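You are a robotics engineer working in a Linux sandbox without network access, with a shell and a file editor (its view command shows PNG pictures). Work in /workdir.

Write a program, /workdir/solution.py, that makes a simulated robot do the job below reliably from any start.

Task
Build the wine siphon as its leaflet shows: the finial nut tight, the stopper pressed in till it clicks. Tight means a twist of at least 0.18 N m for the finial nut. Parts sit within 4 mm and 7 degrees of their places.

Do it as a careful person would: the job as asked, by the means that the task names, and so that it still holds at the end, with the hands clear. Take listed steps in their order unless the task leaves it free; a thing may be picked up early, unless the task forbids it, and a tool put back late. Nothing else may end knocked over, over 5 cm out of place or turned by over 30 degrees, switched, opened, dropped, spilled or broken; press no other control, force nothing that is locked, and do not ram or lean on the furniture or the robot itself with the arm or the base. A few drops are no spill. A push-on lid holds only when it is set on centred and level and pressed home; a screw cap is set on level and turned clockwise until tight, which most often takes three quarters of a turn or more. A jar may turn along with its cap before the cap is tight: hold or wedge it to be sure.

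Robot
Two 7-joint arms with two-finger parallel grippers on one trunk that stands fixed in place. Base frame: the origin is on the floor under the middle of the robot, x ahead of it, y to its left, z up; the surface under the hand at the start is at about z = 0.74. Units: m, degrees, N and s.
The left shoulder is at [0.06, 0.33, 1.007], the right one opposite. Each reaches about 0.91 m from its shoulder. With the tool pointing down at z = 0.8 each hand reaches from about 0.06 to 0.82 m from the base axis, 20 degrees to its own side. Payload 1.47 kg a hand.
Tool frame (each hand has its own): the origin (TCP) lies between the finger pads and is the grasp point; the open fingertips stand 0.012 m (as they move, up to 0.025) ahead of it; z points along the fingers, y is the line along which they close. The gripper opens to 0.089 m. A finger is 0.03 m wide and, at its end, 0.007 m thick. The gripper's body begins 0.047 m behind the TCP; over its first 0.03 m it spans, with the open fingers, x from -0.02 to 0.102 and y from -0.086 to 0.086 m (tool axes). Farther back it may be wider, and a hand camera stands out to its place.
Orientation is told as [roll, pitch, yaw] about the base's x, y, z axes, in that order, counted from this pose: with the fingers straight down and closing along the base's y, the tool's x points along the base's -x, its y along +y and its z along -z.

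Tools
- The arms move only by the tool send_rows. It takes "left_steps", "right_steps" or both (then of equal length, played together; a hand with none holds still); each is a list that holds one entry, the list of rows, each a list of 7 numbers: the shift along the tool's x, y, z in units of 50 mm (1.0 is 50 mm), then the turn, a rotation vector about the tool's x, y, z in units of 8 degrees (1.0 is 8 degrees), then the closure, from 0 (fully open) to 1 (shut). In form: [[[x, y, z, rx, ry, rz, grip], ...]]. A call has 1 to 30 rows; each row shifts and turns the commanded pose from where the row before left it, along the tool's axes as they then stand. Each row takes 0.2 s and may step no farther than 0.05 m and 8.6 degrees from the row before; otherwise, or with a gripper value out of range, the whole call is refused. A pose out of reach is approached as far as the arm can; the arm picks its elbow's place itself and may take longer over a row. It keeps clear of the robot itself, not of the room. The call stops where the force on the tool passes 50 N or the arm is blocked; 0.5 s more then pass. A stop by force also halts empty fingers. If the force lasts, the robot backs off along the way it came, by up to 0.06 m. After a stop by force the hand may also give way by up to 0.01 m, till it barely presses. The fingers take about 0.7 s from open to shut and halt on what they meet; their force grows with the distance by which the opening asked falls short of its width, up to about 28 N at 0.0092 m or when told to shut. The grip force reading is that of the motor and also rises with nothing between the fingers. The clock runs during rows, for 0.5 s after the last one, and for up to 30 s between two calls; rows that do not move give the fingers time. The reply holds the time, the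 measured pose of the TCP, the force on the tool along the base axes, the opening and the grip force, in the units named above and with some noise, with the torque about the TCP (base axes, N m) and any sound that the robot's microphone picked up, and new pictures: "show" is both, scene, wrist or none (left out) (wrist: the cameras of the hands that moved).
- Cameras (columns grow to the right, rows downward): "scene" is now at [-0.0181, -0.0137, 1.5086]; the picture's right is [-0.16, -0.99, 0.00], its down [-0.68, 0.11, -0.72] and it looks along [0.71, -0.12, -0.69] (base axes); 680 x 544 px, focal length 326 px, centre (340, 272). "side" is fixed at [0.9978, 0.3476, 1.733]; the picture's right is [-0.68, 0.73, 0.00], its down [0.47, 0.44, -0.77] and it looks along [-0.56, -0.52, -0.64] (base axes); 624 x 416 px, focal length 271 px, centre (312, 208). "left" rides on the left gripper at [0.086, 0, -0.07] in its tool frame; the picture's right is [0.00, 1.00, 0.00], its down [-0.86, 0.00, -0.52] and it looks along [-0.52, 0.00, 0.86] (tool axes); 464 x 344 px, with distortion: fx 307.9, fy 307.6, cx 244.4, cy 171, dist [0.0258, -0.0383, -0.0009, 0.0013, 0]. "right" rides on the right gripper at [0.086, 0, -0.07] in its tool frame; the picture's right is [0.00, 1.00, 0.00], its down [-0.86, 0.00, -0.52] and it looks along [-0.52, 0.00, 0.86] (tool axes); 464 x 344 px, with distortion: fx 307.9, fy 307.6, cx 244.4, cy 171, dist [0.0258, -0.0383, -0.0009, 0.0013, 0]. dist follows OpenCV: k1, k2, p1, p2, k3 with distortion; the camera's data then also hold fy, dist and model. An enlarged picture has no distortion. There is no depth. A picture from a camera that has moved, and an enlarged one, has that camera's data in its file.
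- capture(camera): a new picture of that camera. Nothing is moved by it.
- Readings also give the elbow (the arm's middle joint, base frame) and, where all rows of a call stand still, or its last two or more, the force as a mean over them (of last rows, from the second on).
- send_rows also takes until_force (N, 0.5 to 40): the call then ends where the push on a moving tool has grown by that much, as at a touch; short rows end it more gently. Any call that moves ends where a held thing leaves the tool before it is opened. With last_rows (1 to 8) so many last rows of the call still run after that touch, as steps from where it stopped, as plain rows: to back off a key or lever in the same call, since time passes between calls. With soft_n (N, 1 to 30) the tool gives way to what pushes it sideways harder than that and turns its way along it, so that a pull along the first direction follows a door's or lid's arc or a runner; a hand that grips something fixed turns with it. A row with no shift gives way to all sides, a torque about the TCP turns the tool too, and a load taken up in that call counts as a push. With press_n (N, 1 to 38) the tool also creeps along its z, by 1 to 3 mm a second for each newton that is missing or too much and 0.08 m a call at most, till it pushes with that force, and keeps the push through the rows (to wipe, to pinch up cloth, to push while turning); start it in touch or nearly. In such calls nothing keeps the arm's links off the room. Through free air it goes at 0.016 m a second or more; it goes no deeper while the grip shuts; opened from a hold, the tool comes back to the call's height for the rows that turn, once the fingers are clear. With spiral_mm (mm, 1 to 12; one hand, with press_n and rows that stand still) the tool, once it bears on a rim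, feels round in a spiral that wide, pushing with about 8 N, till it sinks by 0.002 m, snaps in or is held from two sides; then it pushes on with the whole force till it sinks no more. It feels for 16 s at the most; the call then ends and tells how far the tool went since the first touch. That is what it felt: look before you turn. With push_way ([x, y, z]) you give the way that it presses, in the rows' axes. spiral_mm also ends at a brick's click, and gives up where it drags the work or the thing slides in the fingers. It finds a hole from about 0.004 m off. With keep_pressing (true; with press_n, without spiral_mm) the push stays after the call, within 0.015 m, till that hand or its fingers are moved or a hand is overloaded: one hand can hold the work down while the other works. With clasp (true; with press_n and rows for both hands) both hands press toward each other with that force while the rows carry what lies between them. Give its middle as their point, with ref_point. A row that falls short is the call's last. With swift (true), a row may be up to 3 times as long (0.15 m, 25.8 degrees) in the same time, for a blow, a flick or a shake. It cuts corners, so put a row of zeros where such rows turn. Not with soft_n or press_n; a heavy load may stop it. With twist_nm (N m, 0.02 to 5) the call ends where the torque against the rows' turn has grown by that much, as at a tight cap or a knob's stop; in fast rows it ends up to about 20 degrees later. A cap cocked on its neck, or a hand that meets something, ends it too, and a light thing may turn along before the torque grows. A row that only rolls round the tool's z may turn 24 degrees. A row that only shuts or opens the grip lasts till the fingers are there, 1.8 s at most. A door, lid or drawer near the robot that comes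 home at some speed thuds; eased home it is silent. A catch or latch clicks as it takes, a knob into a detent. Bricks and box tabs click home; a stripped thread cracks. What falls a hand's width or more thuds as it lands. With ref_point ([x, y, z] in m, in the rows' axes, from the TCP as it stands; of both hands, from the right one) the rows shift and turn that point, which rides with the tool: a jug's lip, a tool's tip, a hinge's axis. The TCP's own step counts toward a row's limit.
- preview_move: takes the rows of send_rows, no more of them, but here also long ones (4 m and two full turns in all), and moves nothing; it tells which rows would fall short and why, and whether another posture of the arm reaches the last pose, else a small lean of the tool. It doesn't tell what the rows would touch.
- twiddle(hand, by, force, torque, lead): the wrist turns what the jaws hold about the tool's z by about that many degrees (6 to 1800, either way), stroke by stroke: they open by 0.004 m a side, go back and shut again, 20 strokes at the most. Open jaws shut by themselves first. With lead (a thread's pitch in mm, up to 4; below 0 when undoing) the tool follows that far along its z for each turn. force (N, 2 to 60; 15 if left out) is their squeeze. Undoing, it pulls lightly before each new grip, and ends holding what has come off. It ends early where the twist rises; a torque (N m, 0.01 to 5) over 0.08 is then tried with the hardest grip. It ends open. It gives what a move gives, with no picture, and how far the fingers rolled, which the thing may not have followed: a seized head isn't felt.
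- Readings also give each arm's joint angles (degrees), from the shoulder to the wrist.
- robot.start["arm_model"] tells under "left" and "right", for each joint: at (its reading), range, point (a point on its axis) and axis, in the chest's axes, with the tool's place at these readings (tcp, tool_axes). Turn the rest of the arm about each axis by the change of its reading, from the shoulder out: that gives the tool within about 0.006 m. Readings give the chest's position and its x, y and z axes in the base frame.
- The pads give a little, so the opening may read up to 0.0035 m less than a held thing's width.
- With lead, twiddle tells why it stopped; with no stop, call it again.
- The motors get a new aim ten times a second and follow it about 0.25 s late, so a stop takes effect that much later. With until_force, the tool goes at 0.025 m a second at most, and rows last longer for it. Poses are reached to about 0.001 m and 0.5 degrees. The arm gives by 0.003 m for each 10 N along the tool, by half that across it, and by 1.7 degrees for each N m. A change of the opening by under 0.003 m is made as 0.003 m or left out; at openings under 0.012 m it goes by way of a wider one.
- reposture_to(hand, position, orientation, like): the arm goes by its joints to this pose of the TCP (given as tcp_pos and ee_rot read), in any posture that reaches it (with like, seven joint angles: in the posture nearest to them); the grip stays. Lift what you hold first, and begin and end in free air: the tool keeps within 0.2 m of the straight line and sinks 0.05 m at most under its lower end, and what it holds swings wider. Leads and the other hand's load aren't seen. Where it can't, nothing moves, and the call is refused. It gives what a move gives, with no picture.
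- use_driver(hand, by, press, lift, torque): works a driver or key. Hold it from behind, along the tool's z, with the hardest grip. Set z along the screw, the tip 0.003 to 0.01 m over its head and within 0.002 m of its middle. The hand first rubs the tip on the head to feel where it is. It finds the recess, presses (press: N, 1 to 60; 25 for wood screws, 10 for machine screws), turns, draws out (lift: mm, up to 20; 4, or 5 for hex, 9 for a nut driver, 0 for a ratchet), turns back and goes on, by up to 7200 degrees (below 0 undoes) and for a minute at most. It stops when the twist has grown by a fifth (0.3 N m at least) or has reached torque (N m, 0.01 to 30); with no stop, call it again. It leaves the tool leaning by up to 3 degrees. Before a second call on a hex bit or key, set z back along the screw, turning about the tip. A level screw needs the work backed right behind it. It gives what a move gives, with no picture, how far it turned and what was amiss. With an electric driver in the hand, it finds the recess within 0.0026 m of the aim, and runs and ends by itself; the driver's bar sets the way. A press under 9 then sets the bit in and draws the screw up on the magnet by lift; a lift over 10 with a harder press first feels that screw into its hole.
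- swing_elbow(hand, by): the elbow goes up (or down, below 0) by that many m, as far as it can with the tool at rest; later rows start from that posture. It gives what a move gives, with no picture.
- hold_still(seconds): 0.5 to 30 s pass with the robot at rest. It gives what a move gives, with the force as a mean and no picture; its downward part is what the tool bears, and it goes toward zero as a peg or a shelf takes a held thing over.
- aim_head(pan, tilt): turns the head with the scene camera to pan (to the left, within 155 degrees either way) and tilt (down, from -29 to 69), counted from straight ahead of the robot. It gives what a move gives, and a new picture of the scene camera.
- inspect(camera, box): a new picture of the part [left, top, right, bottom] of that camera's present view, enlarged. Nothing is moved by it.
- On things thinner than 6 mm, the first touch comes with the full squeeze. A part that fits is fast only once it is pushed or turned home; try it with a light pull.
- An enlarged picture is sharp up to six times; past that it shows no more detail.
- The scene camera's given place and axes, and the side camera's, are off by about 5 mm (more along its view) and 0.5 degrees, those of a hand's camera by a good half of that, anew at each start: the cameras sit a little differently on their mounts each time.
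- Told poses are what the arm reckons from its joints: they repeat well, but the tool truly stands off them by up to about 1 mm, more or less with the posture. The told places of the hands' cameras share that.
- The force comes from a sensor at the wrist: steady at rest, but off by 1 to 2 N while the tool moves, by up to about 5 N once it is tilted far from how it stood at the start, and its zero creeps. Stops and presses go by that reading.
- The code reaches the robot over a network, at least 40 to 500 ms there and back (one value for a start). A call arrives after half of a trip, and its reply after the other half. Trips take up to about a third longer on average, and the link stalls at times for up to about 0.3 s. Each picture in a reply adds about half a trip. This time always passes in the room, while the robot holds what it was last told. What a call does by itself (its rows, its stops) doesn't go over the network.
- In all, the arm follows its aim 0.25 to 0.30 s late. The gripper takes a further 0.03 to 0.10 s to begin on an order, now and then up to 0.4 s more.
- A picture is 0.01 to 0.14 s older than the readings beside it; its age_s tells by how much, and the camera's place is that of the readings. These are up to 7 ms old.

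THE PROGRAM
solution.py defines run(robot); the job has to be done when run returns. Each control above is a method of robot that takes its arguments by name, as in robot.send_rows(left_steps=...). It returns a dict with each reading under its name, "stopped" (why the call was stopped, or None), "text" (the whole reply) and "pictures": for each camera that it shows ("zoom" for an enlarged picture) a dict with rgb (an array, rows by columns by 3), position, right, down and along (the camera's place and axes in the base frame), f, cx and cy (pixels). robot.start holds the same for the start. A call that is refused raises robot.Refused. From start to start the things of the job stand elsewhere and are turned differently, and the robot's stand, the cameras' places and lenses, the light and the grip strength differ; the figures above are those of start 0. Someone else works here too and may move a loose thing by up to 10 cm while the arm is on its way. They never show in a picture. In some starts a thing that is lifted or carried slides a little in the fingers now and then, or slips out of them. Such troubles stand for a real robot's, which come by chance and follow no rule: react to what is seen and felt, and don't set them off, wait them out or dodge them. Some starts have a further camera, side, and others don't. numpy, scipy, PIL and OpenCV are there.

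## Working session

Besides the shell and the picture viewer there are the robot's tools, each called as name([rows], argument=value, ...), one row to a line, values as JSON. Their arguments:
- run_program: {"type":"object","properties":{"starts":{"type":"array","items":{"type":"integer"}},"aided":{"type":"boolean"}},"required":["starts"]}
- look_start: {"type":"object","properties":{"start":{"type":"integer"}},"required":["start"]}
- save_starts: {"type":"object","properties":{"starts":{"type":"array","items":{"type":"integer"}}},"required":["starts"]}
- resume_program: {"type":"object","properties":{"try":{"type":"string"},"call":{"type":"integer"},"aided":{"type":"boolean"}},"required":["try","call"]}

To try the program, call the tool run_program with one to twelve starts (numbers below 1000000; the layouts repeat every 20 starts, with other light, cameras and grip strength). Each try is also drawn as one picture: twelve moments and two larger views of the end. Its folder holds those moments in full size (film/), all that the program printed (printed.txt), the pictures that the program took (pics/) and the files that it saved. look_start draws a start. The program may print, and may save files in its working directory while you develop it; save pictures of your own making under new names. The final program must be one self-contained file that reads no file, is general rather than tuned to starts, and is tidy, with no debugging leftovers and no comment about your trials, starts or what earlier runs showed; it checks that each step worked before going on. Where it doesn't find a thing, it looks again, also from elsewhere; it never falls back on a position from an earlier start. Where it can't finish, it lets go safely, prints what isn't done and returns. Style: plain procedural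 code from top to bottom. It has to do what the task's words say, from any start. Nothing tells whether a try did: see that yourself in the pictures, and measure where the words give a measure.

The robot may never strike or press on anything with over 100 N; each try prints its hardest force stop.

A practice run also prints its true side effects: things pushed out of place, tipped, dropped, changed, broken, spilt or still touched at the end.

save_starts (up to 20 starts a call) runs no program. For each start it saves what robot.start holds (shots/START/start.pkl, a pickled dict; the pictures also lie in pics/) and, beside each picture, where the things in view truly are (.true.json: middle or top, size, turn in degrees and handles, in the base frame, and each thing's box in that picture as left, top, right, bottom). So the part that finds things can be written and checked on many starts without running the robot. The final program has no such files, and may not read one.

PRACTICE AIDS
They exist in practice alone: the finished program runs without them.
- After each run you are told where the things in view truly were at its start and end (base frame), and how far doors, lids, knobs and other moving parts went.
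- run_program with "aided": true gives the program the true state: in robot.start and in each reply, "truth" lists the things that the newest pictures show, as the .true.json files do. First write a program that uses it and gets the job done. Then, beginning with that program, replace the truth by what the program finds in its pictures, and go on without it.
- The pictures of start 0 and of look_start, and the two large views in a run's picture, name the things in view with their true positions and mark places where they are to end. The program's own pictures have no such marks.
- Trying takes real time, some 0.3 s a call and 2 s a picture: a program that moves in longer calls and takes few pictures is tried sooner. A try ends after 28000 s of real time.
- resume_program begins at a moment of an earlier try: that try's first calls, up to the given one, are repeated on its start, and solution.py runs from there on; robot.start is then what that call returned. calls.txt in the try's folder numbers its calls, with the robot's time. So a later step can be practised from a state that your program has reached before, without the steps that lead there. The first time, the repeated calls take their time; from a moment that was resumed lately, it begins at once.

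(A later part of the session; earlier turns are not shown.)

```bash
cd /workdir/dev && sed -n 1,350p src/50_steps.py
```

```text
# ---------------------------------------------------------------- looking around

def look(hand):
    rows, columns = STATE['robot'].start['pictures'][hand]['rgb'].shape[:2]
    picture = STATE['robot'].inspect(camera=hand, box=[0, 0, columns, rows])['pictures']['zoom']
    tool = measured_pose(hand)
    if ARMS[hand]['holds']:
        PLACES[ARMS[hand]['holds']] = tool @ ARMS[hand]['held']
    return view_of(picture, hand, tool, float(reading(hand, 'finger_gap')))


def lookout(hand, x, y, z):
    side = SIDE[hand]
    return np.array([x, y, z, side * max(0, side * bearing(hand, [x, y, z]) + 25), 0])


def moving_points(hand):
    """The hand, as it is and as it is told to open, and what it holds, in the tool's frame."""
    arm = ARMS[hand]
    points = [*hand_points(float(reading(hand, 'finger_gap'))), *hand_points(WIDEST * (1 - arm['closure']))]
    return np.vstack([*points, load_points(arm['holds'], arm['held'])] if arm['holds'] else points)


def holding(hand):
    """Tells whether the fingers are still as far apart as when they closed on their part."""
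    return abs(reading(hand, 'finger_gap') - ARMS[hand]['gap']) < 0.002


def check_hold(hand):
    if ARMS[hand]['holds'] and not holding(hand):
        raise Trouble(f"the {ARMS[hand]['holds']} has slipped")


def travel(hand, goal):
    """Takes the hand, with what it holds, over everything to a stance."""
    arm = ARMS[hand]
    start = arm['stance']
    if 'foreign' not in STATE or np.all(abs(goal - start) < [0.012, 0.012, 1, 8, 5]):
        high = max(goal[2], start[2])
        way = np.array([raised(start, high - start[2]), raised(goal, high - goal[2]), goal])
    else:
        way = route(hand, start, goal, height_map(arm['holds']), moving_points(hand))
    if way is None:
        raise Trouble(f'the {hand} hand finds no way to {np.round(goal, 3)}')
    if way[0, 2] > start[2] + 0.02:
        move(hand, way[0], pace=0.01 if arm['holds'] else 0.03)
        check_hold(hand)
    move(hand, way, pace=0.02 if arm['holds'] else 0.03)
    check_hold(hand)


def park(hand):
    """Takes the hand to its own side, high over the table, with the arm in its usual posture."""
    goal = lookout(hand, 0.33, 0.42 * SIDE[hand], TABLE + 0.32)
    if abs(ARMS[hand]['stance'] - goal).max() < 0.01:
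        return
    if 'foreign' not in STATE:
        goal[3] += 360 * round((ARMS[hand]['stance'][3] - goal[3]) / 360)
    travel(hand, goal)
    if abs(reading(hand, 'joint angles') - POSTURE).max() > 35:
        note('reposture', hand, reading(hand, 'joint angles'))
        call('reposture_to', hand=hand, position=goal[:3].tolist(), orientation=[0, 0, wrap(goal[3])], like=POSTURE)
        adopt_measured(hand)


def overview(spots):
    """Pictures of the table from these spots of either hand."""
    views = {hand: [] for hand in SIDE}
    for hand in SIDE:
        ARMS[hand]['closure'] = 0.0
        park(hand)
    for hand, side in SIDE.items():
        for x, y, height in spots:
            travel(hand, lookout(hand, x, y * side, TABLE + height))
            views[hand].append(look(hand))
        park(hand)
        if not PLACES:
            calibrate(hand, views[hand])
    return views['left'] + views['right']


def views_around(place):
    """Three pictures of a place on the table, from different sides."""
    hand, other = ('left', 'right') if place[1] > 0 else ('right', 'left')
    park(other)
    ARMS[hand]['closure'] = 0.0
    maps, points, views = height_map(), moving_points(hand), []
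    for turned in (0, 55, 110):
        stance = lookout(hand, *place, TABLE + 0.25) + [0, 0, 0, SIDE[hand] * turned, 0]
        reach = place - 0.04 * turn(z=stance[3])[:2, 0] - shoulder(hand)[:2]
        stance[:2] = shoulder(hand)[:2] + reach * np.clip(np.linalg.norm(reach), 0.25, 0.62) / np.linalg.norm(reach)
        travel(hand, raised(stance, lacking(hand, stance, maps, points)))
        views.append(look(hand))
    return views


def survey():
    """Finds the foot, the holder and the loose parts, and what else is in the way."""
    views, spare, bare = overview(LOOKOUTS[0]), LOOKOUTS[1:], None
    for name in ('foot', 'holder', 'cork', 'arm', 'cup', 'leaf', 'dish', 'nut'):
        if name == 'holder':
            STATE['wood'] = wood_tint(views)
            bare = bare_wood(views)
            PLACES.update(IN_HOLDER, holder=pose())
            RIDERS['holder'] += IN_HOLDER
        while not find(name, views, bare):
            if not spare:
                raise Trouble(f'the {name} is not to be seen')
            views += overview(spare.pop(0))
            bare = None if bare is None else bare_wood(views)
    for hand in SIDE:
        calibrate_depth(hand, views)
    chart(views)


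def spotted(name, views, places):
    """Searches the views for a thing. A part may also have dropped into its seat, or back into the holder."""
    if name in RIDERS:
        return find(name, views, bare_wood(views), least=0.4)
    seats = [seat_of(name) @ DROOPS.get(name, pose())] if SEATS[name].parent in ('foot', *RIDERS['foot']) else []
    if not find_fallen(name, views, places, slots_of(name) + seats):
        return False
    RIDERS['holder'] += [name] * in_slot(name, PLACES[name])
    return True


def search(name):
    """Finds a lost thing: around its last place, or else around the likeliest one on the whole table."""
    for spots in (None, *LOOKOUTS):
        if spots and not spotted(name, overview(spots), TILES):
            continue
        for _ in range(3):
            place = centre_of(name, PLACES[name])[:2]
            views = views_around(place)
            if not spotted(name, views, [place]):
                break
            if np.linalg.norm(centre_of(name, PLACES[name])[:2] - place) < 0.045:
                chart(views)
                return
    raise Trouble(f'the {name} is not to be seen')


def miss(name):
    LOST.add(name)
    raise Trouble(f'the {name} is not where it should be')


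def refit(name, views, spread, about=(0, 0, 0), axes=np.eye(3)):
    """Measures a thing near its recorded place, turning it about a point of its own. Gives its pose and the share."""
    others = [mesh[1] for mesh in scenery(name, *RIDERS.get(name, ()))]
    where, share = fit(views, with_riders(name), PLACES[name], spread, others, pose(carry(PLACES[name], about), axes))
    note('refit', name, round(share, 2), ((carry(where, about) - carry(PLACES[name], about)) * 1000).round(1), Rotation.from_matrix(where[:3, :3] @ PLACES[name][:3, :3].T).as_rotvec(degrees=True).round(1))
    return where, share


def adjust(name, views, spread, about=(0, 0, 0)):
    """Corrects the place of a part that rests in another thing. Tells whether it showed there."""
    where, share = refit(name, views, spread, about)
    if share > SEEN:
        PLACES[name] = where
    return share > SEEN


def confirm(name, views):
    """Updates the place of a thing on the table. It is missed if the last view should show it and doesn't."""
    outline, _ = outline_points(placed(SHAPES[name], PLACES[name]), views[-1]['camera'][:3, 3], 0.003, [])
    if name in RIDERS and in_frame(views[-1], project(views[-1], outline)).mean() < 0.3:
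        return
    keyed = name in PERIODS or not on_end(PLACES[name])
    spread = np.array([3, 3, 0, 0, 0, keyed * 0.25 / abs(SHAPES[name][1]).max()])
    about = GRIPS[name][0].point if name in GRIPS else (0, 0, 0)
    where, share = refit(name, views[-1:], spread, about)
    if share < SEEN:
        miss(name)
    if len(views) > 1:
        joint, joint_share = refit(name, views, spread / 2, about)
        where = joint if joint_share > 0.8 * share else where
    record(name, where)


# ---------------------------------------------------------------- taking a part

def settle(hand, stance):
    """Brings the hand exactly to a stance nearby. Gives the offset that its aim needs for that."""
    offset = np.zeros(5)
    for _ in range(4):
        move(hand, stance + offset, pace=0.01)
        error = stance_error(hand, stance)
        if np.linalg.norm(error[:2]) < 0.0005:
            break
        offset += error * [1, 1, 0, 0, 0]
    return offset


def choose(name, goal, grips):
    """The best plan to move a part to goal that the arm can follow, with the other hand out of the way."""
    for hand in SIDE:
        if abs(reading(hand, 'joint angles')[2]) > 60:
            park(hand)
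    maps = height_map(name)
    for plan in (plan for grip in grips for plan in options(name, grip, PLACES[name], goal, maps)[:40]):
        hand, points = plan.hand, np.vstack(hand_points(plan.grip.opening))
        there = route(hand, ARMS[hand]['stance'], plan.grasp, maps, points)
        points = np.vstack([points, load_points(name, np.linalg.inv(tool_pose(plan.grasp)) @ PLACES[name])])
        onward = route(hand, plan.grasp, raised(plan.release, depth_at(name, goal) + 0.015), maps, points)
        if there is not None and onward is not None:
            park('left' if hand == 'right' else 'right')
            if in_reach(hand, np.vstack([there, onward, plan.release])):
                STATE['tried'] = hand, plan.grasp[3]
                note('plan', name, hand, plan.grasp.round(3), plan.release.round(3), (plan.spot * 1000).round(1), plan.grip.point, plan.grip.opening)
                return plan
    return None


def approach(name, plan):
    """Looks at a part from above and from close by. Gives the stance that grips it."""
    hand, grip, planned = plan.hand, plan.grip, PLACES[name]
    base = 'holder' if name in RIDERS['holder'] else 'foot' if near_seat(name, planned) else None
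    hover = top_over_pads(name, grip, plan.grasp) + 0.012
    ARMS[hand]['closure'] = 1 - grip.opening / WIDEST
    stance, views = plan.grasp, []
    for close in (False, True):
        travel(hand, raised(stance, hover) if close else vantage(hand, raised(stance, hover), 0.06, (0, 0.5, 1)))
        views.append(look(hand))
        confirm(base or name, views)
        if base and not adjust(name, views, (0.7, 0.7, 0, 0.3, 0.3, name in PERIODS), grip.point) and close:
            miss(name)
        turned = wrap(facing(PLACES[name]) - facing(planned))
        stance = stance_at(carry(PLACES[name], grip.point), plan.spot, plan.grasp[3] + turned, plan.grasp[4])
        if np.linalg.norm(stance[:2] - plan.grasp[:2]) > 0.012 or abs(turned) > 15:
            miss(name)
    return stance + settle(hand, raised(stance, hover))


def feel(hand, way, pace, limit):
    """A slow move that ends at a touch. Tells whether there was one."""
    stopped = follow(hand, way, pace, until_force=limit)
    if stopped and 'as much as was asked' not in stopped:
        raise Trouble(f'the {hand} hand was stopped: {stopped}')
    return bool(stopped)


def take(name, plan):
    """Grips a part, and notes how it sits in the fingers."""
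    hand, grip, arm = plan.hand, plan.grip, ARMS[plan.hand]
    stance = approach(name, plan)
    for limit in (4, 5):
        if not feel(hand, raised(stance, -0.0006), 0.004, limit):
            break
    if stance_error(hand, stance)[2] < -0.0025:
        raise Trouble(f'the hand touched something on its way to the {name}')
    if arm['stance'][2] > stance[2] + 0.0001:
        move(hand, raised(arm['stance'], 0.001))
    gap = set_grip(hand, 0)
    note('gripped', name, gap, (stance_error(hand, stance) * [1000, 1000, 1000, 1, 1]).round(1), reading(hand, 'joint angles').round(), reading(hand, 'elbow').round(2))
    if abs(gap - grip.width) > 0.004:
        raise Trouble(f'the fingers closed to {gap * 1000:.0f} mm on the {name}')
    # The pads centre the part, turn its axis into their plane and lie flat on its faces.
    axes = tool_pose(stance)[:3, :3].T @ PLACES[name][:3, :3]
    across = turn(z=heading(axes[1]) - wrap(heading(axes[1]), 90) * (name in PERIODS))[:, 0]
    held = pose(axes=axes @ Rotation.align_vectors([axes[1]], [across])[0].as_matrix())
    middle = carry(np.linalg.inv(measured_pose(hand)) @ PLACES[name], grip.point)
    held[:3, 3] = middle * [1, 0, 1] - carry(held, grip.point)
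    arm.update(holds=name, grip=grip, gap=gap, held=held, taken=held, origin=(stance, PLACES[name]))
    unlist(name)


def measure_held(hand, view):
    """Updates how the part sits in the fingers, where it may have slid down or swung."""
    arm = ARMS[hand]
    name, point = arm['holds'], arm['grip'].point
    PLACES[name] = view['tool'] @ arm['taken']
    where, share = refit(name, [view], (0.4, 0.3, 0.4, 0.5, 1, 0.5), point, view['tool'][:3, :3])
    for spread in ((0.7, 0.3, 4, 0.7, 1.5, 0.7), (0.7, 0.3, 4, 1, 7, 1), (1, 0.3, 10, 1.5, 16, 1.5)):
        if share < 0.75:
            slid, slid_share = refit(name, [view], spread, point, turn(z=arm['stance'][3]))
            if slid_share > share + 0.1: note('SLID', name)
            if slid_share > share + 0.1:
                where, share, arm['taken'] = slid, slid_share, np.linalg.inv(view['tool']) @ slid
    if share < 0.25:
        raise Trouble(f'the {name} does not show in the fingers')
    PLACES[name], arm['held'] = where, np.linalg.inv(view['tool']) @ where


# ---------------------------------------------------------------- setting a part down

def aligned(hand, near, goal):
    """The stance near a planned one that puts what the hand holds at goal."""
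    name, held = ARMS[hand]['holds'], ARMS[hand]['held']
    stance = np.array([0, 0, 0, near[3], wrap(leans(tool_pose(np.zeros(5)) @ held, 0)[0] - leans(goal, near[3])[0])])
    if name in PERIODS and upright(goal):
        stance[3] += wrap(facing(goal) - facing(tool_pose(stance) @ held), PERIODS[name])
    stance[:3] = goal[:3, 3] - (tool_pose(stance) @ held)[:3, 3]
    return stance


def lower(hand, stance, depth, slack, push):
    """Lowers the hand by feel from just over a mouth, giving way sideways. Tells how far it stays above the stance."""
    aim = raised(stance + settle(hand, raised(stance, max(depth, slack) + 0.004)), -0.006)
    calm = reading(hand, 'wrist_force')
    for limit in (3, 3.5, (3.5 + push) / 2, max(push, 3.5)):
        touched = feel(hand, [[*aim[:2], *ARMS[hand]['stance'][2:]], aim], 0.002, limit)
        short, force = -stance_error(hand, stance)[2], reading(hand, 'wrist_force') - calm
        note('lower', limit, touched, round(short * 1000, 1), force.round(1))
        if not touched or short < slack / 2 or (short > depth - 0.001 and limit > 3):
            break
        aim[:2] += np.clip(force[:2] * 0.0005, -0.001, 0.001)
    return short


def stud_place(view):
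    """Where the stud's tip is. The post has play in its socket, so the foot alone does not tell."""
    guess = PLACES['foot'] @ pose([0, -0.049, 0.016])
    where, share = fit([view], STUD, guess, (1, 1, 0, 0, 0, 0), [mesh[1] for mesh in scenery('post', 'nut')], size=0.01)
    note('stud', round(share, 2), ((where - seat_of('nut'))[:2, 3] * 1000).round(1))
    return (where if share > 0.45 else seat_of('nut'))[:2, 3]


def line_up(hand, name, release):
    """Carries the held part over its seat and measures both. Gives the stance that seats it."""
    seat, views = SEATS[name], []
    for close in (False, True):
        stance = raised(aligned(hand, release, seat_of(name)), seat.depth + 0.011)
        travel(hand, stance if close else vantage(hand, stance, 0.04))
        views.append(look(hand))
        measure_held(hand, views[-1])
        confirm('foot', views)
        if seat.parent != 'foot':
            adjust(seat.parent, views, (1, 1, 0, 0.3, 0.3, seat.parent in PERIODS), seat.mouth)
    STATE['axes'].append(seat_of('dish')[:2, 3])
    goal = seat_of(name)
    if name == 'nut':
        goal[:2, 3] = stud_place(views[0])
    stance = aligned(hand, release, goal)
    if name == 'nut' and (abs(stance[4]) > 3.5 or np.linalg.norm(stance[:2] - goal[:2, 3]) > 0.0025):
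        raise Trouble('the nut has slid off the middle of the fingers')
    return stance


def insert(hand, name, release):
    """Lowers the held part into its seat. Where it lands on the rim, it is measured anew and tried all around."""
    seat, rims = SEATS[name], []
    for radius, count in ((0, 1), (0, 1), (0.0014, 5), (0.0026, 7)):
        stance = line_up(hand, name, release)
        for angle in np.arange(count) * 2 * math.pi / count:
            note('insert', name)
            aside = [radius * math.cos(angle), radius * math.sin(angle), 0, 0, 0]
            short = lower(hand, stance + aside, seat.depth, seat.slack, seat.push)
            check_hold(hand)
            if -0.005 < short < seat.slack and stance[2] + short < max(rims, default=math.inf) - 0.002:
```

```bash
cd /workdir/dev && sed -n 350,700p src/50_steps.py; cat build.py; cat hooks.py; cat ed.py
```

```text
            if -0.005 < short < seat.slack and stance[2] + short < max(rims, default=math.inf) - 0.002:
                return
            rims.append(stance[2] + short)
            move(hand, raised(ARMS[hand]['stance'], max(seat.depth - short, 0) + 0.005), pace=0.005)
    raise Trouble(f'the {name} does not go into its place')


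def centre(hand, name):
    """Shifts the held part within the play of its seat, so that the stack stays over the dish."""
    tool, axes = measured_pose(hand), np.array(STATE['axes'])
    axis = np.median(axes[np.linalg.norm(axes - axes[-1], axis=1) < 0.006], axis=0)
    off = axis - carry(tool @ ARMS[hand]['held'], ARMS[hand]['grip'].point)[:2]
    shift = off * min(0.8, PLAY[name] / (np.linalg.norm(off) + 1e-9))
    note('centre', name, (off * 1000).round(1))
    if np.linalg.norm(shift) > 0.0005:
        settle(hand, stance_of(tool, ARMS[hand]['stance'][3]) + [*shift, 0.0004, 0, 0])


def let_go(hand):
    """Opens the fingers a little and lifts them straight up, clear of what they held."""
    arm = ARMS[hand]
    name, arm['holds'] = arm['holds'], None
    PLACES[name] = measured_pose(hand) @ arm['held']
    set_grip(hand, arm['grip'].opening)
    move(hand, raised(arm['stance'], top_over_pads(name, arm['grip'], arm['stance']) + 0.03), pace=0.01)


def leave_at(hand, stance, goal, depth):
    """Lets the held part down by feel, from depth over a stance, and leaves it at goal."""
    name = ARMS[hand]['holds']
    lower(hand, stance, depth, 0.005, 5)
    let_go(hand)
    PLACES[name] = goal
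    RIDERS['holder'] += [name] * in_slot(name, goal)


def set_down(hand, release, goal):
    """Sets what the hand holds on the table or into the holder."""
    depth = depth_at(ARMS[hand]['holds'], goal)
    travel(hand, raised(aligned(hand, release, goal), depth + 0.025))
    measure_held(hand, look(hand))
    leave_at(hand, aligned(hand, release, goal), goal, depth)


def put_back(hand):
    """Takes a part back to where it came from, however far it has slid in the fingers."""
    arm, tool = ARMS[hand], measured_pose(hand)
    name, (stance, origin) = arm['holds'], arm['origin']
    depth = depth_at(name, origin) + 0.02
    if not holding(hand):
        length = SHAPES[name][1][..., 2].max()
        arm.update(gap=reading(hand, 'finger_gap'), held=np.linalg.inv(tool) @ pose(tool[:3, 3] - [0, 0, length + 0.02]))
        depth += length - (carry(origin, arm['grip'].point)[2] - origin[2, 3])
    if np.any(abs(arm['stance'] - stance) > [0.003, 0.003, 1, 3, 3]):
        travel(hand, raised(stance, depth))
    leave_at(hand, stance, origin, min(depth, arm['stance'][2] - stance[2]) - 0.004)


def free_places(name, rest):
    """Poses for a part on bare table, the best first: roomy, near the part and away from the foot."""
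    clear = STATE['free'] & (height_map(name)[0] <= 0)
    margins = cv2.distanceTransform(clear.astype(np.uint8), cv2.DIST_L2, 5) * CELL
    from_part, from_foot = (np.linalg.norm(CELLS - PLACES[thing][:2, 3], axis=2) for thing in (name, 'foot'))
    merit = 4 * np.minimum(margins, 0.09) + 2 * np.minimum(from_foot, 0.24) - from_part - CELLS[..., 0]
    merit[margins < 0.03] = -math.inf
    for _ in range(8):
        spot = CELLS[np.unravel_index(merit.argmax(), GRID)]
        merit[np.linalg.norm(CELLS - spot, axis=2) < 0.06] = -math.inf
        for yaw in range(0, 360, 30) if name in PERIODS or not upright(rest) else [0]:
            where = pose([*spot, TABLE], turn(z=yaw)) @ rest
            if margins[cells_under(carry(where, SHAPES[name][0][:, 0]))].min() > 0.018:
                yield where


def drag(name):
    """Slides a part that no hand can take towards bare table, under the shut fingertips."""
    maps, points, corners = height_map(name), hand_points(0), carry(PLACES[name], SHAPES[name][0][:, 0])
    crowding = cv2.GaussianBlur(np.clip(maps[0] + 0.03 * ~STATE['free'], 0, 0.06), (0, 0), 12)
    crowding += 0.1 * (maps[0] > corners[:, 2].min() - TABLE + 0.005)
    way = min((0.045 * turn(z=yaw)[:, 0] for yaw in range(0, 360, 15)),
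              key=lambda way: sum(crowding[cells_under(corners + way * share)].mean() for share in (0.2, 0.5, 1)))
    tops, found = np.unique(corners[corners[:, 2] > corners[:, 2].max() - 0.003].round(3), axis=0), []
    for hand, top, yaw, pitch in itertools.product(SIDE, tops[::len(tops) // 8 + 1], range(0, 360, 20), (0, 40, -40)):
        cost, stance = rate(hand, tip_stance(top, yaw, pitch), maps, points, 0.05)
        if cost < math.inf:
            cost += abs(pitch) / 30 + 10 * np.linalg.norm(top - centre_of(name, PLACES[name]) - 0.3 * way)
            found.append((cost + rate(hand, stance + [*way, 0, 0], maps, points, 0.05)[0], hand, stance))
    cost, hand, stance = min(found, key=lambda option: option[0], default=(math.inf, None, None))
    LOST.add(name)
    if cost == math.inf or name in RIDERS['holder'] or corners[:, 2].min() > TABLE + 0.022:
        raise Trouble(f'no hand can take the {name}')
    STATE['tried'] = hand, stance[3]
    note('drag', name, hand, stance.round(3), way.round(3))
    park('left' if hand == 'right' else 'right')
    ARMS[hand]['closure'] = 1.0
    travel(hand, raised(stance, 0.02))
    if feel(hand, raised(stance, -0.008), 0.0015, 3):
        start = raised(stance_of(measured_pose(hand), stance[3]), -0.0012)
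        feel(hand, [start, start + [*way, 0, 0]], 0.003, 12)
    move(hand, raised(ARMS[hand]['stance'], 0.03), pace=0.01)


def stopovers(name):
    """Poses from which a part can go on to its seat, the best first: standing, or else lying."""
    maps = height_map(name)
    yield from slots_of(name) * (name in TOPPLING and name not in RIDERS['holder'])
    for tilt in RESTS[name][name in TOPPLING:2]:
        ranked = []
        for rank, goal in enumerate(free_places(name, resting(name, turn(y=tilt)))):
            standing = slots_of(name)[0] if name in TOPPLING else pose([*goal[:2, 3], TABLE])
            plans = options(name, GRIPS[name][0], goal, standing if tilt else seat_of(name), maps)
            ranked += [(plan.cost + 0.005 * rank, rank, goal) for plan in plans[:1]]
        yield from (goal for _, _, goal in sorted(ranked)[:30])


def relay(name):
    """Moves a part that cannot go straight to its seat."""
    maps = height_map(name)
    grips = [grip for grip in GRIPS[name] if options(name, grip, PLACES[name], PLACES[name], maps)]
    for goal in stopovers(name) if grips else ():
        plan = choose(name, goal, grips)
        if plan:
            take(name, plan)
            set_down(plan.hand, plan.release, goal)
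            travel(plan.hand, vantage(plan.hand, ARMS[plan.hand]['stance'], 0.02, (0, 0.5, 1)))
            confirm('holder' if name in RIDERS['holder'] else name, [look(plan.hand)])
            return
    drag(name)


# ---------------------------------------------------------------- making parts fast

def screw(hand):
    """Turns the nut that the hand holds on the stud until it is tight."""
    arm = ARMS[hand]
    start, rolled = np.array([*PLACES['nut'][:2, 3], *arm['stance'][2:4], 0]), 0
    for _ in range(8):
        reply = call('twiddle', hand=hand, by=540, lead=1.0, torque=0.26)
        stopped, rolled = reply['stopped'] or '', rolled + reply['fingers rolled']
        STATE['turns'] += reply['fingers rolled'] / 360
        if 'torque asked for' in stopped and STATE['turns'] < 3:
            call('twiddle', hand=hand, by=-360 * (STATE['turns'] + 1), lead=-1.0)
            stopped = 'it jams, with nothing to clamp yet'
        arm['closure'] = 1.0 if holding(hand) else 1 - float(reading(hand, 'finger_gap')) / WIDEST
        adopt_measured(hand)
        note('twiddle', rolled, stopped, reading(hand, 'finger_gap'), ((arm['stance'] - start) * [1000, 1000, 1000, 1, 1]).round(1))
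        if 'nothing' in stopped:
            raise Trouble(f'the nut does not run on its thread: {stopped}')
        if 'torque asked for' in stopped:
            arm['held'] = np.linalg.inv(measured_pose(hand)) @ pose([0, 0, -THREAD]) @ seat_of('nut')
            return True
        move(hand, raised(start, -min(rolled / 360000, THREAD)), pace=0.002)
    return False


def clicked():
    return 'snap' in STATE['heard'] or 'click' in STATE['heard']


def press(hand):
    """Pushes straight down in small steps until the stopper clicks, and takes the push off again."""
    calm, start = reading(hand, 'wrist_force'), stance_of(measured_pose(hand), ARMS[hand]['stance'][3])
    for _ in range(30):
        drift = stance_error(hand, start)
        if clicked() or reading(hand, 'wrist_force')[2] - calm[2] > 33 or drift[2] > 0.005:
            break
        if follow(hand, raised(ARMS[hand]['stance'], -0.0013) + drift * [0.7, 0.7, 0, 0, 0], pace=0.0015):
            break
    note('press', (reading(hand, 'wrist_force') - calm).round(1), (stance_error(hand, start) * [1000, 1000, 1000, 1, 1]).round(1), clicked())
    move(hand, stance_of(measured_pose(hand), start[3]), pace=0.002)
    return clicked()


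def press_with_tips(hand):
    """Presses the stopper home with the shut fingertips."""
    set_grip(hand, 0)
    lower(hand, tip_stance(carry(PLACES['stopper'], [0, 0, 0.025]), *ARMS[hand]['stance'][3:]), 0, 0.005, 3)
    press(hand)
    move(hand, raised(ARMS[hand]['stance'], 0.04), pace=0.01)
    set_grip(hand, GRIPS['stopper'][0].opening)
    return clicked()


# ---------------------------------------------------------------- the steps of the leaflet

def in_seat(name):
    where, seat = PLACES[name], seat_of(name)
    off = where[:3, 3] - seat[:3, 3]
    return (np.linalg.norm(off[:2]) < MAY_STRAY.get(name, 0.0036) and -0.01 < off[2] < SEATS[name].slack + 0.001
            and tilt_of(where) < MAY_LEAN.get(name, 4.5)
            and abs(wrap(facing(where) - facing(seat), PERIODS.get(name, 1))) < 6)


def shows_at_seat(name, hand, sunk=0.0):
    """Measures a part that should rest in its seat, from a second side if it seems not to. Tells whether it shows."""
    expected = pose([0, 0, -sunk]) @ seat_of(name) @ DROOPS.get(name, pose())
    keyed, loose = 3 * (name in PERIODS), 2 * (name in DROOPS)
    views = [look(hand)]
    while True:
        PLACES[name] = expected
        near, share = refit(name, views, (1, 1, 0.2 + loose / 3, 0.7 + loose, 0.7 + loose, keyed))
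        far, far_share = refit(name, views, (2, 2, 5, 5, 5, keyed))
        PLACES[name] = far if far_share > share + 0.06 else near
        note('sits', name, round(max(share, far_share), 2), ((PLACES[name] - expected)[:3, 3] * 1000).round(1), round(angle_between(PLACES[name][:3, 2], [0, 0, 1]), 1), in_seat(name))
        if in_seat(name) and share > 0.48:
            PLACES[name] = near
            return True
        if len(views) > 1:
            return max(share, far_share) > 0.45
        sides = [raised(ARMS[hand]['stance'], 0.02) + [0, 0, 0, by, 0] for by in (40, -40, 20, -20)]
        travel(hand, min(sides, key=lambda stance: max(0.7, strain(hand, stance))))
        views.append(look(hand))


def clear_hand(hand):
    """Puts back what the hand still holds. An empty hand is lifted clear, and what has left it counts as lost."""
    arm = ARMS[hand]
    name, gap = arm['holds'], float(reading(hand, 'finger_gap'))
    if name and arm['closure'] == 1 and gap > 0.004:
        put_back(hand)
        return
    if name:
        PLACES[name], arm['holds'], STATE['fallen'] = measured_pose(hand) @ arm['held'], None, name
        LOST.add(name)
    if gap > 0.004:
        set_grip(hand, min(WIDEST, gap + 0.015))
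    follow(hand, vantage(hand, arm['stance'], 0.06), pace=0.01)
    adopt_measured(hand)
    if name and np.linalg.norm(arm['stance'][:2] - seat_of(name)[:2, 3]) < 0.03:
        set_grip(hand, WIDEST)
        travel(hand, vantage(hand, arm['stance'], 0, (0, 0.5, 1)))
        if shows_at_seat(name, hand):
            LOST.remove(name)


def stand_up(name):
    """One try at standing a lying part on the table. Tells whether it stands."""
    if not upright(PLACES[name]):
        relay(name)
    return upright(PLACES[name])


def add_part(name):
    """One try at a step of the leaflet. Tells whether the part is fast in its place afterwards."""
    if in_seat(name) and name not in ('nut', 'stopper'):
        return True
    plan = choose(name, seat_of(name), GRIPS[name][:2])
    if not plan:
        relay(name)
        return False
    if name == 'post' and STATE.pop('fallen', None) == 'post':
        LOST.add('cup')     # It may have been struck, and under the arm it will be out of reach.
        return False
    hand = plan.hand
    take(name, plan)
    if not in_seat(name):
        insert(hand, name, plan.release)
        PLACES[name] = measured_pose(hand) @ ARMS[hand]['held']
        STATE.update(turns=0, heard='')
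    fast = screw(hand) if name == 'nut' else press(hand) if name == 'stopper' else True
    if name in PLAY:
        centre(hand, name)
    let_go(hand)
    if not shows_at_seat(name, hand, THREAD * (name == 'nut' and fast)):
        miss(name)
    if name == 'stopper' and in_seat(name) and not fast:
        fast = press_with_tips(hand) and shows_at_seat(name, hand)
    return fast and in_seat(name)


def unbuilt():
    return [name for name in SEATS if name not in RIDERS['foot']]


def build_up_to(name):
    """One try at the first step that is still to do. Tells whether the given part is built."""
    part = unbuilt()[0]
    if add_part(part):
        RIDERS['foot'].append(part)
    return name in RIDERS['foot']


def persist(step, name):
    """Tries a step until it has worked, clearing the hand after each mishap. Tells whether it has."""
    STATE['failed'], mishap = [], False
    for _ in range(12):
        try:
            if mishap:
                clear_hand(STATE['tried'][0])
                STATE['failed'] += [] if LOST else [STATE['tried']]
            mishap = False
            for thing in sorted(LOST):
                search(thing)
                LOST.remove(thing)
            if step(name):
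                return True
        except Trouble as trouble:
            print(f'Trying again, as {trouble}.')
            note('TROUBLE', name, trouble)
            mishap = True
    return False


def build():
    survey()
    persist(stand_up, 'nut')
    for name in SEATS:
        if not persist(build_up_to, name):
            raise Trouble(f'the {unbuilt()[0]} could not be set in its place')
        if name == 'nut':
            PLACES.update({part: seat_of(part) for part in DROOPS})


def run(robot):
    STATE.update(robot=robot, reply=robot.start, tried=('right', 0), axes=[], heard='', turns=0)
    for hand in SIDE:
        ARMS[hand] = dict(closure=0.0, mount=pose(), holds=None)
        adopt_measured(hand)
    try:
        build()
    except Trouble as trouble:
        print(f'Giving up, as {trouble}.')
    for hand in sorted(SIDE, key=lambda hand: hand != STATE['tried'][0]):
        for _ in range(3):
            try:
                if ARMS[hand]['holds']:
                    clear_hand(hand)
                park(hand)
                break
            except Trouble as trouble:
                print(f'While clearing the {hand} hand, {trouble}.')
    print('Not done: ' + ', '.join(unbuilt()) + '.' if unbuilt() else 'The siphon is built.')
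import glob,sys,re
src='\n\n'.join(open(f).read().strip('\n')+'\n' for f in sorted(glob.glob('/workdir/dev/src/*.py')))
if 'final' in sys.argv:
    src=re.sub(r"^ *(if [^\n]*: )?note\([^\n]*\n",'',src,flags=re.M)
else: src+=''.join(open(f'/workdir/dev/{f}.py').read() for f in ['hooks']+sys.argv[1:])
compile(src,'s','exec'); open('/workdir/solution.py','w').write(src); print(len(src.splitlines()),'lines')


# ================================================================ development hooks
import time as _time, traceback as _tb, pickle as _pk
np.set_printoptions(suppress=True, linewidth=250)
_LOG = open('log.txt', 'w'); _N = dict(look=0, t0=_time.time())
_NAMES={'copper drip dish':'dish','stoneware tasting cup':'cup','square iron post':'post','ring arm':'arm','iron vine leaf':'leaf','cork ring':'cork','siphon flask':'flask','ice tube':'tube','finial nut':'nut','tube stopper':'stopper','parts holder':'holder','siphon foot':'foot'}
_TRUTH = {}; _T = {}
def _mid(name, where):
    v = SHAPES[name][1].reshape(-1, 3); return carry(where, (v.min(0) + v.max(0)) / 2)
def note(*a):
    _LOG.write(f"{STATE['reply']['time']:6.1f} L{_N['look']} " + ' '.join(map(str, a)) + '\n'); _LOG.flush()
    if a[0] == 'TROUBLE':
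        _N['tr'] = _N.get('tr', 0) + 1
        if _N['tr'] > 16: raise RuntimeError('too many troubles')
def _take_truth(r):
    for t in r.get('truth') or []:
        if t['name'] in _NAMES: _TRUTH[_NAMES[t['name']]] = t
class _Robot:
    def __init__(self, robot): self._r = robot; self.start = robot.start; self.Refused = robot.Refused
    def __getattr__(self, k):
        def f(**kw):
            if STATE['reply']['time'] > 2800: raise RuntimeError('too long')
            t0 = _time.time(); r = getattr(self._r, k)(**kw); _take_truth(r); _T[k] = _T.get(k, 0) + _time.time() - t0
            if r.get('stopped') and 'as much as was asked' not in r['stopped']: note('STOP', k, r['stopped'])
            if r.get('heard'): note('HEARD', r['heard'])
            for key in r:
                if 'out of reach' in key: note('REACH', key)
            return r
        return f
_look, _refit, _run = look, refit, run
_print = print
def print(*a):
    note('PRINT', *a)
    if not str(a[0]).startswith('Trying'): _print(*a)
def look(hand):
    v = _look(hand); _N['look'] += 1; v['n'] = _N['look']; v['draw'] = cv2.resize(v['rgb'], None, fx=1.5, fy=1.5, interpolation=cv2.INTER_CUBIC)
    cv2.putText(v['draw'], f"L{v['n']} {hand[0]}", (4, 22), 0, 0.7, (255, 255, 0), 2); cv2.imwrite(f"v{v['n']:03d}.jpg", v['draw'][..., ::-1])
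    _pk.dump(dict(view={k: v[k] for k in ('camera', 'f', 'centre', 'rgb', 'tool', 'fingers')}, places=dict(PLACES), riders={k: list(x) for k, x in RIDERS.items()}, truth=dict(_TRUTH), hand=hand, holds=ARMS[hand]['holds'], gap=float(reading(hand, 'finger_gap'))), open(f"v{v['n']:03d}.pkl", 'wb'))
    return v
def refit(name, views, *a, **k):
    where, share = _refit(name, views, *a, **k); v = views[-1]
    if name in _TRUTH and STATE['robot'].start.get('truth'): note('      true err', name, ((_mid(name, where) - _TRUTH[name]['centre']) * 1000).round(1), 'tilt', round(angle_between(where[:3, 2], [0, 0, 1]), 1), _TRUTH[name]['tilt'])
    try:
        px, n, _ = expected_edges(v, placed(SHAPES[name], where), pose(where[:3, 3]), [m[1] for m in scenery(name)], True)
        m, s, _ = edge_misses(v, px, n, 2)
        for p, mm, ss in zip(px, m, s):
            x, y = np.round((p + 0.5) * 1.5 - 0.5).astype(int); cv2.circle(v['draw'], (int(x), int(y)), 1, (0, 255, 0) if abs(mm) < 1 and ss > 3 else (255, 0, 255), -1)
        cv2.imwrite(f"v{v['n']:03d}.jpg", v['draw'][..., ::-1])
    except Exception: pass
    return where, share
def run(robot):
    try: _run(_Robot(robot))
    except Exception: note(_tb.format_exc()); print('CRASH', _tb.format_exc()[-80:])
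    note('END real', round(_time.time() - _N['t0']), {k: round(v) for k, v in _T.items()}, 'cpu', round(_time.process_time()))
_survey = survey
def survey():
    _survey(); _pk.dump((dict(PLACES), STATE['foreign'], STATE['free'], STATE['wood']), open('world2.pkl', 'wb'))
def sub(f,*pairs):
    s=open('/workdir/dev/src/'+f).read()
    for a,b in pairs:
        assert s.count(a)==1,(f,a,s.count(a))
        s=s.replace(a,b)
    open('/workdir/dev/src/'+f,'w').write(s)
def block(f,start,end,new):
    s=open('/workdir/dev/src/'+f).read(); a=s.index(start); b=s.index(end,a) if end else len(s)
    open('/workdir/dev/src/'+f,'w').write(s[:a]+new+s[b:])
```

```bash
cd /workdir/dev && ls ../runs | tail -30; grep -E "insert nut" -A6 ../runs/024*218*/log.txt | head -60; grep -E "insert nut" -B12 -A6 ../runs/024*224*/log.txt | head -80
```

```text
022_start206
022_start207
022_start208
022_start209
022_start210
022_start211
023_start200
023_start201
023_start206
023_start207
023_start212
023_start213
023_start214
023_start215
023_start216
023_start217
023_start218
023_start219
024_start200
024_start201
024_start204
024_start206
024_start207
024_start216
024_start218
024_start220
024_start221
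024_start222
024_start223
024_start224
 455.0 L49 insert nut
 466.0 L49 lower 3 True 2.2 [0.3 0.3 1. ]
 467.8 L49 lower 3.5 True 2.2 [0.3 0.3 1.2]
 469.4 L49 lower 3.25 True 2.2 [0.  0.  1.3]
 471.2 L49 lower 3.5 True 2.2 [-0.3  0.1  1.3]
 477.4 L50 refit nut 0.72 [-0.5  0.7 -1. ] [-0.2 -0.2  0. ]
 477.4 L50       true err nut [-1.   1.4  2. ] tilt 0.4 0
--
 480.1 L51 insert nut
 487.1 L51 lower 3 True 2.2 [0.  0.2 1.5]
 488.8 L51 lower 3.5 True 2.1 [ 0.4 -0.3  1.9]
 490.5 L51 lower 3.25 True 2.1 [0.1 0.3 1.1]
 492.1 L51 lower 3.5 True 2.1 [-0.1  0.4  1.3]
 498.3 L52 refit nut 0.72 [-0.4  0.3 -0.6] [-0.4 -0.2  0. ]
 498.3 L52       true err nut [-0.5  1.   2.4] tilt 0.3 0
--
 501.1 L53 insert nut
 511.7 L53 lower 3 True 5.5 [-0.2 -0.1  1.2]
 513.4 L53 lower 3.5 True 5.5 [-0.4 -0.1  1.6]
 515.5 L53 insert nut
 520.9 L53 lower 3 True 2.0 [-0.5 -0.4 -2.8]
 523.0 L53 lower 3.5 True 2.1 [-0.7 -0.1  1.3]
 524.8 L53 lower 3.25 True 2.0 [-0.5  0.4  1.6]
 526.6 L53 lower 3.5 True 2.2 [-0.2  0.1  1.3]
 558.0 L53 twiddle 540.0  0.0403 [   1.2   -1.3   -0.7 -180.5    0.2]
 595.6 L53 twiddle 1080.0  0.0397 [   1.7   -2.2   -1.3 -180.2    0.6]
 429.4 L46       true err nut [-1.4  1.2  1.4] tilt 0.4 0
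 429.4 L46 refit nut 0.64 [ 0.3  0.  -2.6] [-0.4 -0.5  0. ]
 429.4 L46       true err nut [-0.5  0.3  0.1] tilt 0.4 0
 429.4 L46 refit nut 0.65 [ 0.3  0.  -2.6] [-0.5 -0.5  0. ]
 429.4 L46       true err nut [-0.5  0.3  0.1] tilt 0.5 0
 429.4 L46 refit nut 0.65 [ 0.4 -0.1 -2.8] [-0.6 -0.5 -0. ]
 429.4 L46       true err nut [-0.4  0.2 -0.1] tilt 0.5 0
 429.4 L46 refit foot 0.74 [ 0.1 -0.1  0. ] [ 0.  0. -0.]
 429.4 L46       true err foot [-0.4  0.2  0. ] tilt 0.0 0
 429.4 L46 refit foot 0.72 [ 0.1 -0.1  0. ] [ 0.  0. -0.]
 429.4 L46       true err foot [-0.4  0.2  0. ] tilt 0.0 0
 429.4 L46 stud 0.73 [0.4 0. ]
 429.4 L46 insert nut
 435.9 L46 lower 3 True 5.3 [-0.4  0.2  1. ]
 437.5 L46 lower 3.5 True 5.3 [-0.3  0.   1.3]
 444.1 L47 refit nut 0.72 [-1.1  1.  -1.7] [-0.3 -0.3 -0. ]
 444.1 L47       true err nut [-1.6  1.6  1.3] tilt 0.2 0
 444.1 L47 refit nut 0.73 [ 0.  -0.1 -3.3] [-0.3 -0.3 -0. ]
 444.1 L47       true err nut [-0.5  0.5 -0.3] tilt 0.2 0
--
 447.2 L48       true err nut [-1.3  1.7  1.6] tilt 0.3 0
 447.2 L48 refit nut 0.62 [ 0.3  0.2 -2.9] [-0.4 -0.4 -0. ]
 447.2 L48       true err nut [-0.4  0.8  0.2] tilt 0.3 0
 447.2 L48 refit nut 0.62 [ 0.3  0.2 -2.9] [-0.4 -0.5 -0. ]
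 447.2 L48       true err nut [-0.4  0.8  0.2] tilt 0.4 0
 447.2 L48 refit nut 0.63 [ 0.4  0.2 -3. ] [-0.5 -0.4 -0. ]
 447.2 L48       true err nut [-0.3  0.7  0.1] tilt 0.4 0
 447.2 L48 refit foot 0.72 [0.2 0.1 0. ] [ 0.   0.  -0.1]
 447.2 L48       true err foot [-0.4  0.5  0. ] tilt 0.0 0
 447.2 L48 refit foot 0.71 [0.1 0.  0. ] [ 0.  0. -0.]
 447.2 L48       true err foot [-0.5  0.5  0. ] tilt 0.0 0
 447.2 L48 stud 0.74 [ 0.4 -0.1]
 447.2 L48 insert nut
 454.0 L48 lower 3 True 5.3 [-0.3 -0.7  1. ]
 455.6 L48 lower 3.5 True 5.3 [ 0.1 -0.2  1.3]
 462.1 L49 refit nut 0.71 [-0.9  1.1 -1.6] [-0.3 -0.3 -0. ]
 462.1 L49       true err nut [-1.5  1.   1.6] tilt 0.3 0
 462.1 L49 refit nut 0.72 [ 0.2  0.  -3.2] [-0.3 -0.3 -0. ]
 462.1 L49       true err nut [-0.5 -0.  -0. ] tilt 0.3 0
--
 465.2 L50       true err nut [-1.7  1.   1.6] tilt 0.3 0
 465.2 L50 refit nut 0.64 [ 0.2  0.1 -2.9] [-0.4 -0.4 -0. ]
 465.2 L50       true err nut [-0.8  0.   0.2] tilt 0.3 0
 465.2 L50 refit nut 0.64 [ 0.2  0.1 -2.9] [-0.4 -0.5 -0. ]
 465.2 L50       true err nut [-0.8  0.   0.2] tilt 0.4 0
 465.2 L50 refit nut 0.62 [ 0.3  0.  -3. ] [-0.4 -0.4 -0. ]
 465.2 L50       true err nut [-0.7 -0.1  0.1] tilt 0.4 0
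 465.2 L50 refit foot 0.74 [-0.  -0.2  0. ] [ 0.  0. -0.]
 465.2 L50       true err foot [-0.6  0.3  0. ] tilt 0.0 0
 465.2 L50 refit foot 0.73 [-0.  -0.1  0. ] [ 0.  0. -0.]
 465.2 L50       true err foot [-0.6  0.3  0. ] tilt 0.0 0
 465.2 L50 stud 0.77 [0.3 0. ]
 465.2 L50 insert nut
 473.7 L50 lower 3 True 5.1 [-0.1 -0.1  1. ]
 475.3 L50 lower 3.5 True 5.1 [-0.1  0.   1.1]
 477.3 L50 insert nut
 482.8 L50 lower 3 True 5.0 [0.1 0.1 0.9]
 484.3 L50 lower 3.5 True 5.0 [ 0.  -0.1  1.4]
 486.4 L50 insert nut
 493.9 L50 lower 3 True 1.9 [ 0.  -0.6  0.9]
 495.5 L50 lower 3.5 True 1.9 [-0.2 -0.4  1.6]
 497.1 L50 lower 3.25 True 2.1 [-0.1  0.2  1. ]
 498.8 L50 lower 3.5 True 2.0 [-0.2  0.1  1. ]
 530.1 L50 twiddle 540.0  0.0409 [   1.5   -2.6   -1.5 -180.4    0.8]
 568.0 L50 twiddle 1080.0  0.0409 [   1.2   -2.3   -2.9 -180.2   -0. ]
```

```bash
cd /workdir/dev && cat common.py; cat t_held2.py; cat t_held.py | head -50; grep -E "refit nut|true err nut" ../runs/024*218*/log.txt | sed -n 1,30p
```

```text
import glob,pickle,time,sys,os
def source(upto='99'):
    return ''.join(open(f).read() for f in sorted(glob.glob('/workdir/dev/src/*.py')) if os.path.basename(f)[:2]<=upto)
def note(*a): print(*a)
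exec(compile(source(),'solution','exec'))
np.set_printoptions(suppress=True,precision=2,linewidth=200)
def load_view(f):
    p=pickle.load(open(f,'rb')); T=p['tool']
    if isinstance(T,tuple): T=pose(*T)
    return view_of(p,p['hand'],T,p.get('gap',WIDEST))
def fresh():
    for h in SIDE: ARMS[h]=dict(mount=pose())
    PLACES.clear(); RIDERS['foot'].clear(); RIDERS['holder'].clear(); STATE.clear(); STATE['table']=0.74
def overlay(view,things,creases=True,others=(),scale=1):
    im=cv2.resize(view['rgb'],None,fx=scale,fy=scale,interpolation=cv2.INTER_CUBIC)
    for mesh,where in things:
        px,n,_=expected_edges(view,placed(mesh,where),pose(where[:3,3]),others,creases)
        if len(px)==0: continue
        m,s,_=edge_misses(view,px,n,2)
        for p,mm,ss in zip(px,m,s):
            x,y=np.round((p+0.5)*scale-0.5).astype(int); cv2.circle(im,(int(x),int(y)),1 if scale>1 else 0,(0,255,0) if abs(mm)<1 and ss>3 else (255,0,255),-1)
    return im
def sheet(ims,out,cols=4):
    ims=list(ims); h=max(i.shape[0] for i in ims); w=max(i.shape[1] for i in ims)
    ims=[cv2.copyMakeBorder(i,0,h-i.shape[0],0,w-i.shape[1],cv2.BORDER_CONSTANT) for i in ims]
    while len(ims)%cols: ims.append(ims[0]*0)
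    cv2.imwrite(out,np.vstack([np.hstack(ims[i:i+cols]) for i in range(0,len(ims),cols)])[...,::-1])
NAMES={'copper drip dish':'dish','stoneware tasting cup':'cup','square iron post':'post','ring arm':'arm','iron vine leaf':'leaf','cork ring':'cork','siphon flask':'flask','ice tube':'tube','finial nut':'nut','tube stopper':'stopper','parts holder':'holder','siphon foot':'foot'}
def mid(name,where):
    v=SHAPES[name][1].reshape(-1,3); return carry(where,(v.min(0)+v.max(0))/2)
def load_look(f):
    p=pickle.load(open(f,'rb')); v=p['view']; v['image']=softened(v['rgb']); v['field']=edge_field(v['image'])
    PLACES.clear(); PLACES.update(p['places']); RIDERS.update(p['riders']); return v,p
import json
def load_zoom(f,hand='left',gap=0.06):
    p=json.load(open(f.replace('.png','.json'))); p['rgb']=cv2.imread(f)[...,::-1].copy()
    cam=pose(p['position'],np.column_stack([p['right'],p['down'],p['along']]))
    u,_,vt=np.linalg.svd(cam[:3,:3]); cam[:3,:3]=u@vt; p['right'],p['down'],p['along']=cam[:3,:3].T
    a=math.atan2(0.52,0.86); m=pose([0.086,0,-0.07],np.column_stack([[0,1,0],[-math.cos(a),0,-math.sin(a)],[-math.sin(a),0,math.cos(a)]]))
    return view_of(p,hand,cam@np.linalg.inv(m),gap)
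import pickle,numpy as np
np.set_printoptions(suppress=True,precision=1,linewidth=200)
R=pickle.load(open('/tmp/held.pkl','rb'))
def pick(res,order,gain,thr=0.75):
    k=0
    for j in order:
        if res[k,0]<thr and res[j,0]>res[k,0]+gain: k=j
    return res[k]
for name in ['dish','cup','post','arm','leaf','nut','cork','flask','tube','stopper']:
    S=[r for r in R if r[2]==name]; print(name,len(S))
    for lab,f in (('dead',lambda r:np.r_[0,r[4]]),('narrow',lambda r:r[3][0]),('old',lambda r:pick(r[3],(1,2),0.1)),('new45',lambda r:pick(r[3],(4,5),0.1)),('new345',lambda r:pick(r[3],(3,4,5),0.1)),('new345 .07',lambda r:pick(r[3],(3,4,5),0.07,0.8)),('g3',lambda r:r[3][3])):
        E=np.array([f(r) for r in S])[:,1:]; print(f'   {lab:10s} mean',E.mean(0),'sd',E.std(0),'max',abs(E).max(0))
exec(open('/workdir/dev/common.py').read())
from multiprocessing import Pool
def job(d):
    out=[]; taken=None; prev=None
    for f in sorted(glob.glob(d+'/v*.pkl'))[8:]:
        p=pickle.load(open(f,'rb')); name=p['holds']
        if not name: taken=None; continue
        if taken is None or name!=prev: taken=np.linalg.inv(p['view']['tool'])@p['places'][name]
        prev=name
        if name not in p['truth']: continue
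        fresh(); v,p=load_look(f); t=p['truth'][name]; g=v['tool']@taken
        if np.linalg.norm(mid(name,g)-t['centre'])>0.05: continue
        others=[m[1] for m in scenery(name)]; pt=carry(g,grip_point(name)); T=v['tool'][:3,:3]; G=turn(z=heading(T[:,1])-90)
        res=[]
        for spread,axes in (((0.4,0.3,0.4,0.5,1,0.5),T),((2,0.5,4,1.5,7,1.5),T),((3,0.5,8,1.5,16,1.5),T),((0.7,0.3,4,0.7,1.5,0.7),G),((0.7,0.3,4,1,7,1),G),((1,0.3,10,1.5,16,1.5),G)):
            w,s=fit([v],SHAPES[name],g,spread,others,pose(pt,axes))
            res.append((s,*((mid(name,w)-t['centre'])@G*1000),tilt_of(w)-t['tilt']))
        out.append((d[-12:],f[-7:-4],name,np.array(res),np.r_[(mid(name,g)-t['centre'])@G*1000,tilt_of(g)-t['tilt']]))
    return out
if __name__=='__main__':
    ds=[d for d in sorted(glob.glob('/workdir/runs/02[013]*')+glob.glob('/workdir/runs/019*')) if os.path.exists(d+'/v009.pkl') and pickle.load(open(d+'/v009.pkl','rb'))['truth']]
    print(len(ds))
    with Pool(2) as P: R=sum(P.map(job,ds,1),[])
    pickle.dump(R,open('/tmp/held.pkl','wb')); print(len(R))
  80.1 L9 refit nut 0.7 [2.4 1.3 0. ] [ 0.   0.  -0.1]
  80.1 L9       true err nut [0.9 1.4 0.2] tilt 90.0 90
  83.9 L10 refit nut 0.79 [ 0.2 -0.6  0. ] [-0.   0.   0.1]
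  83.9 L10       true err nut [1.1 0.8 0.2] tilt 90.0 90
  83.9 L10 refit nut 0.7 [ 0.2 -0.5  0. ] [0.  0.  0.2]
  83.9 L10       true err nut [1.1 0.9 0.2] tilt 90.0 90
 102.8 L11 refit nut 0.71 [-0.3  0.2 -1.5] [-0.5 -0.9  0. ]
 102.8 L11       true err nut [1.3 0.2 1. ] tilt 0.8 1
 102.8 L11 refit nut 0.72 [-0.   0.2 -1.7] [-0.5 -0.6  0. ]
 102.8 L11       true err nut [1.6 0.1 0.9] tilt 0.6 1
 102.8 L11 refit nut 0.71 [-0.   0.2 -1.6] [-0.6 -0.8  0. ]
 102.8 L11       true err nut [1.5 0.1 0.9] tilt 0.8 1
 102.8 L11 refit nut 0.72 [-0.1  0.2 -1.6] [-0.7 -0.7  0.1]
 102.8 L11       true err nut [1.5 0.1 0.9] tilt 0.8 1
 118.9 L12 refit nut 0.73 [-0.4  0.4  0. ] [0. 0. 0.]
 118.9 L12       true err nut [0.6 0.4 0.6] tilt 0.0 0
 434.6 L46 refit nut 0.76 [-1.7  0.3  0. ] [0. 0. 0.]
 434.6 L46       true err nut [-1.   0.7  0.6] tilt 0.0 0
 437.4 L47 refit nut 0.79 [ 0.4 -0.6  0. ] [0. 0. 0.]
 437.4 L47       true err nut [-0.6  0.1  0.6] tilt 0.0 0
 437.4 L47 refit nut 0.75 [ 0.2 -0.4  0. ] [0. 0. 0.]
 437.4 L47       true err nut [-0.8  0.3  0.6] tilt 0.0 0
 452.2 L48 refit nut 0.72 [-0.5  0.4 -0.7] [0.1 0.1 0. ]
 452.2 L48       true err nut [-1.3  1.4  1.8] tilt 0.1 0
 452.2 L48 refit nut 0.73 [-0.  -0.1 -1.4] [0.1 0.2 0. ]
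 452.2 L48       true err nut [-0.9  0.9  1.1] tilt 0.1 0
 452.2 L48 refit nut 0.72 [-0.  -0.  -1.4] [0.1 0.2 0. ]
 452.2 L48       true err nut [-0.9  0.9  1.2] tilt 0.1 0
 452.2 L48 refit nut 0.73 [-0.  -0.1 -1.4] [ 0.1  0.2 -0. ]
 452.2 L48       true err nut [-0.9  0.9  1.1] tilt 0.1 0
```

```bash
cd /workdir/dev && sed -i "s/grip_point(name)/GRIPS[name][0].point/; s#glob.glob('/workdir/runs/02\[013\]\*')+glob.glob('/workdir/runs/019\*')#glob.glob('/workdir/runs/02[134]*')#" t_held.py && sed -i "s/res.append((s,\*((mid(name,w)-t\['centre'\])@G\*1000),tilt_of(w)-t\['tilt'\]))/res.append((s,*((mid(name,w)-t['centre'])@G*1000),tilt_of(w)-t['tilt'],1000*np.linalg.norm(carry(w,GRIPS[name][0].point)-pt)))/" t_held.py && time OMP_NUM_THREADS=1 python3 t_held.py
```

```text
36
790
real	1m49.962s
user	3m31.836s
sys	0m2.499s
```

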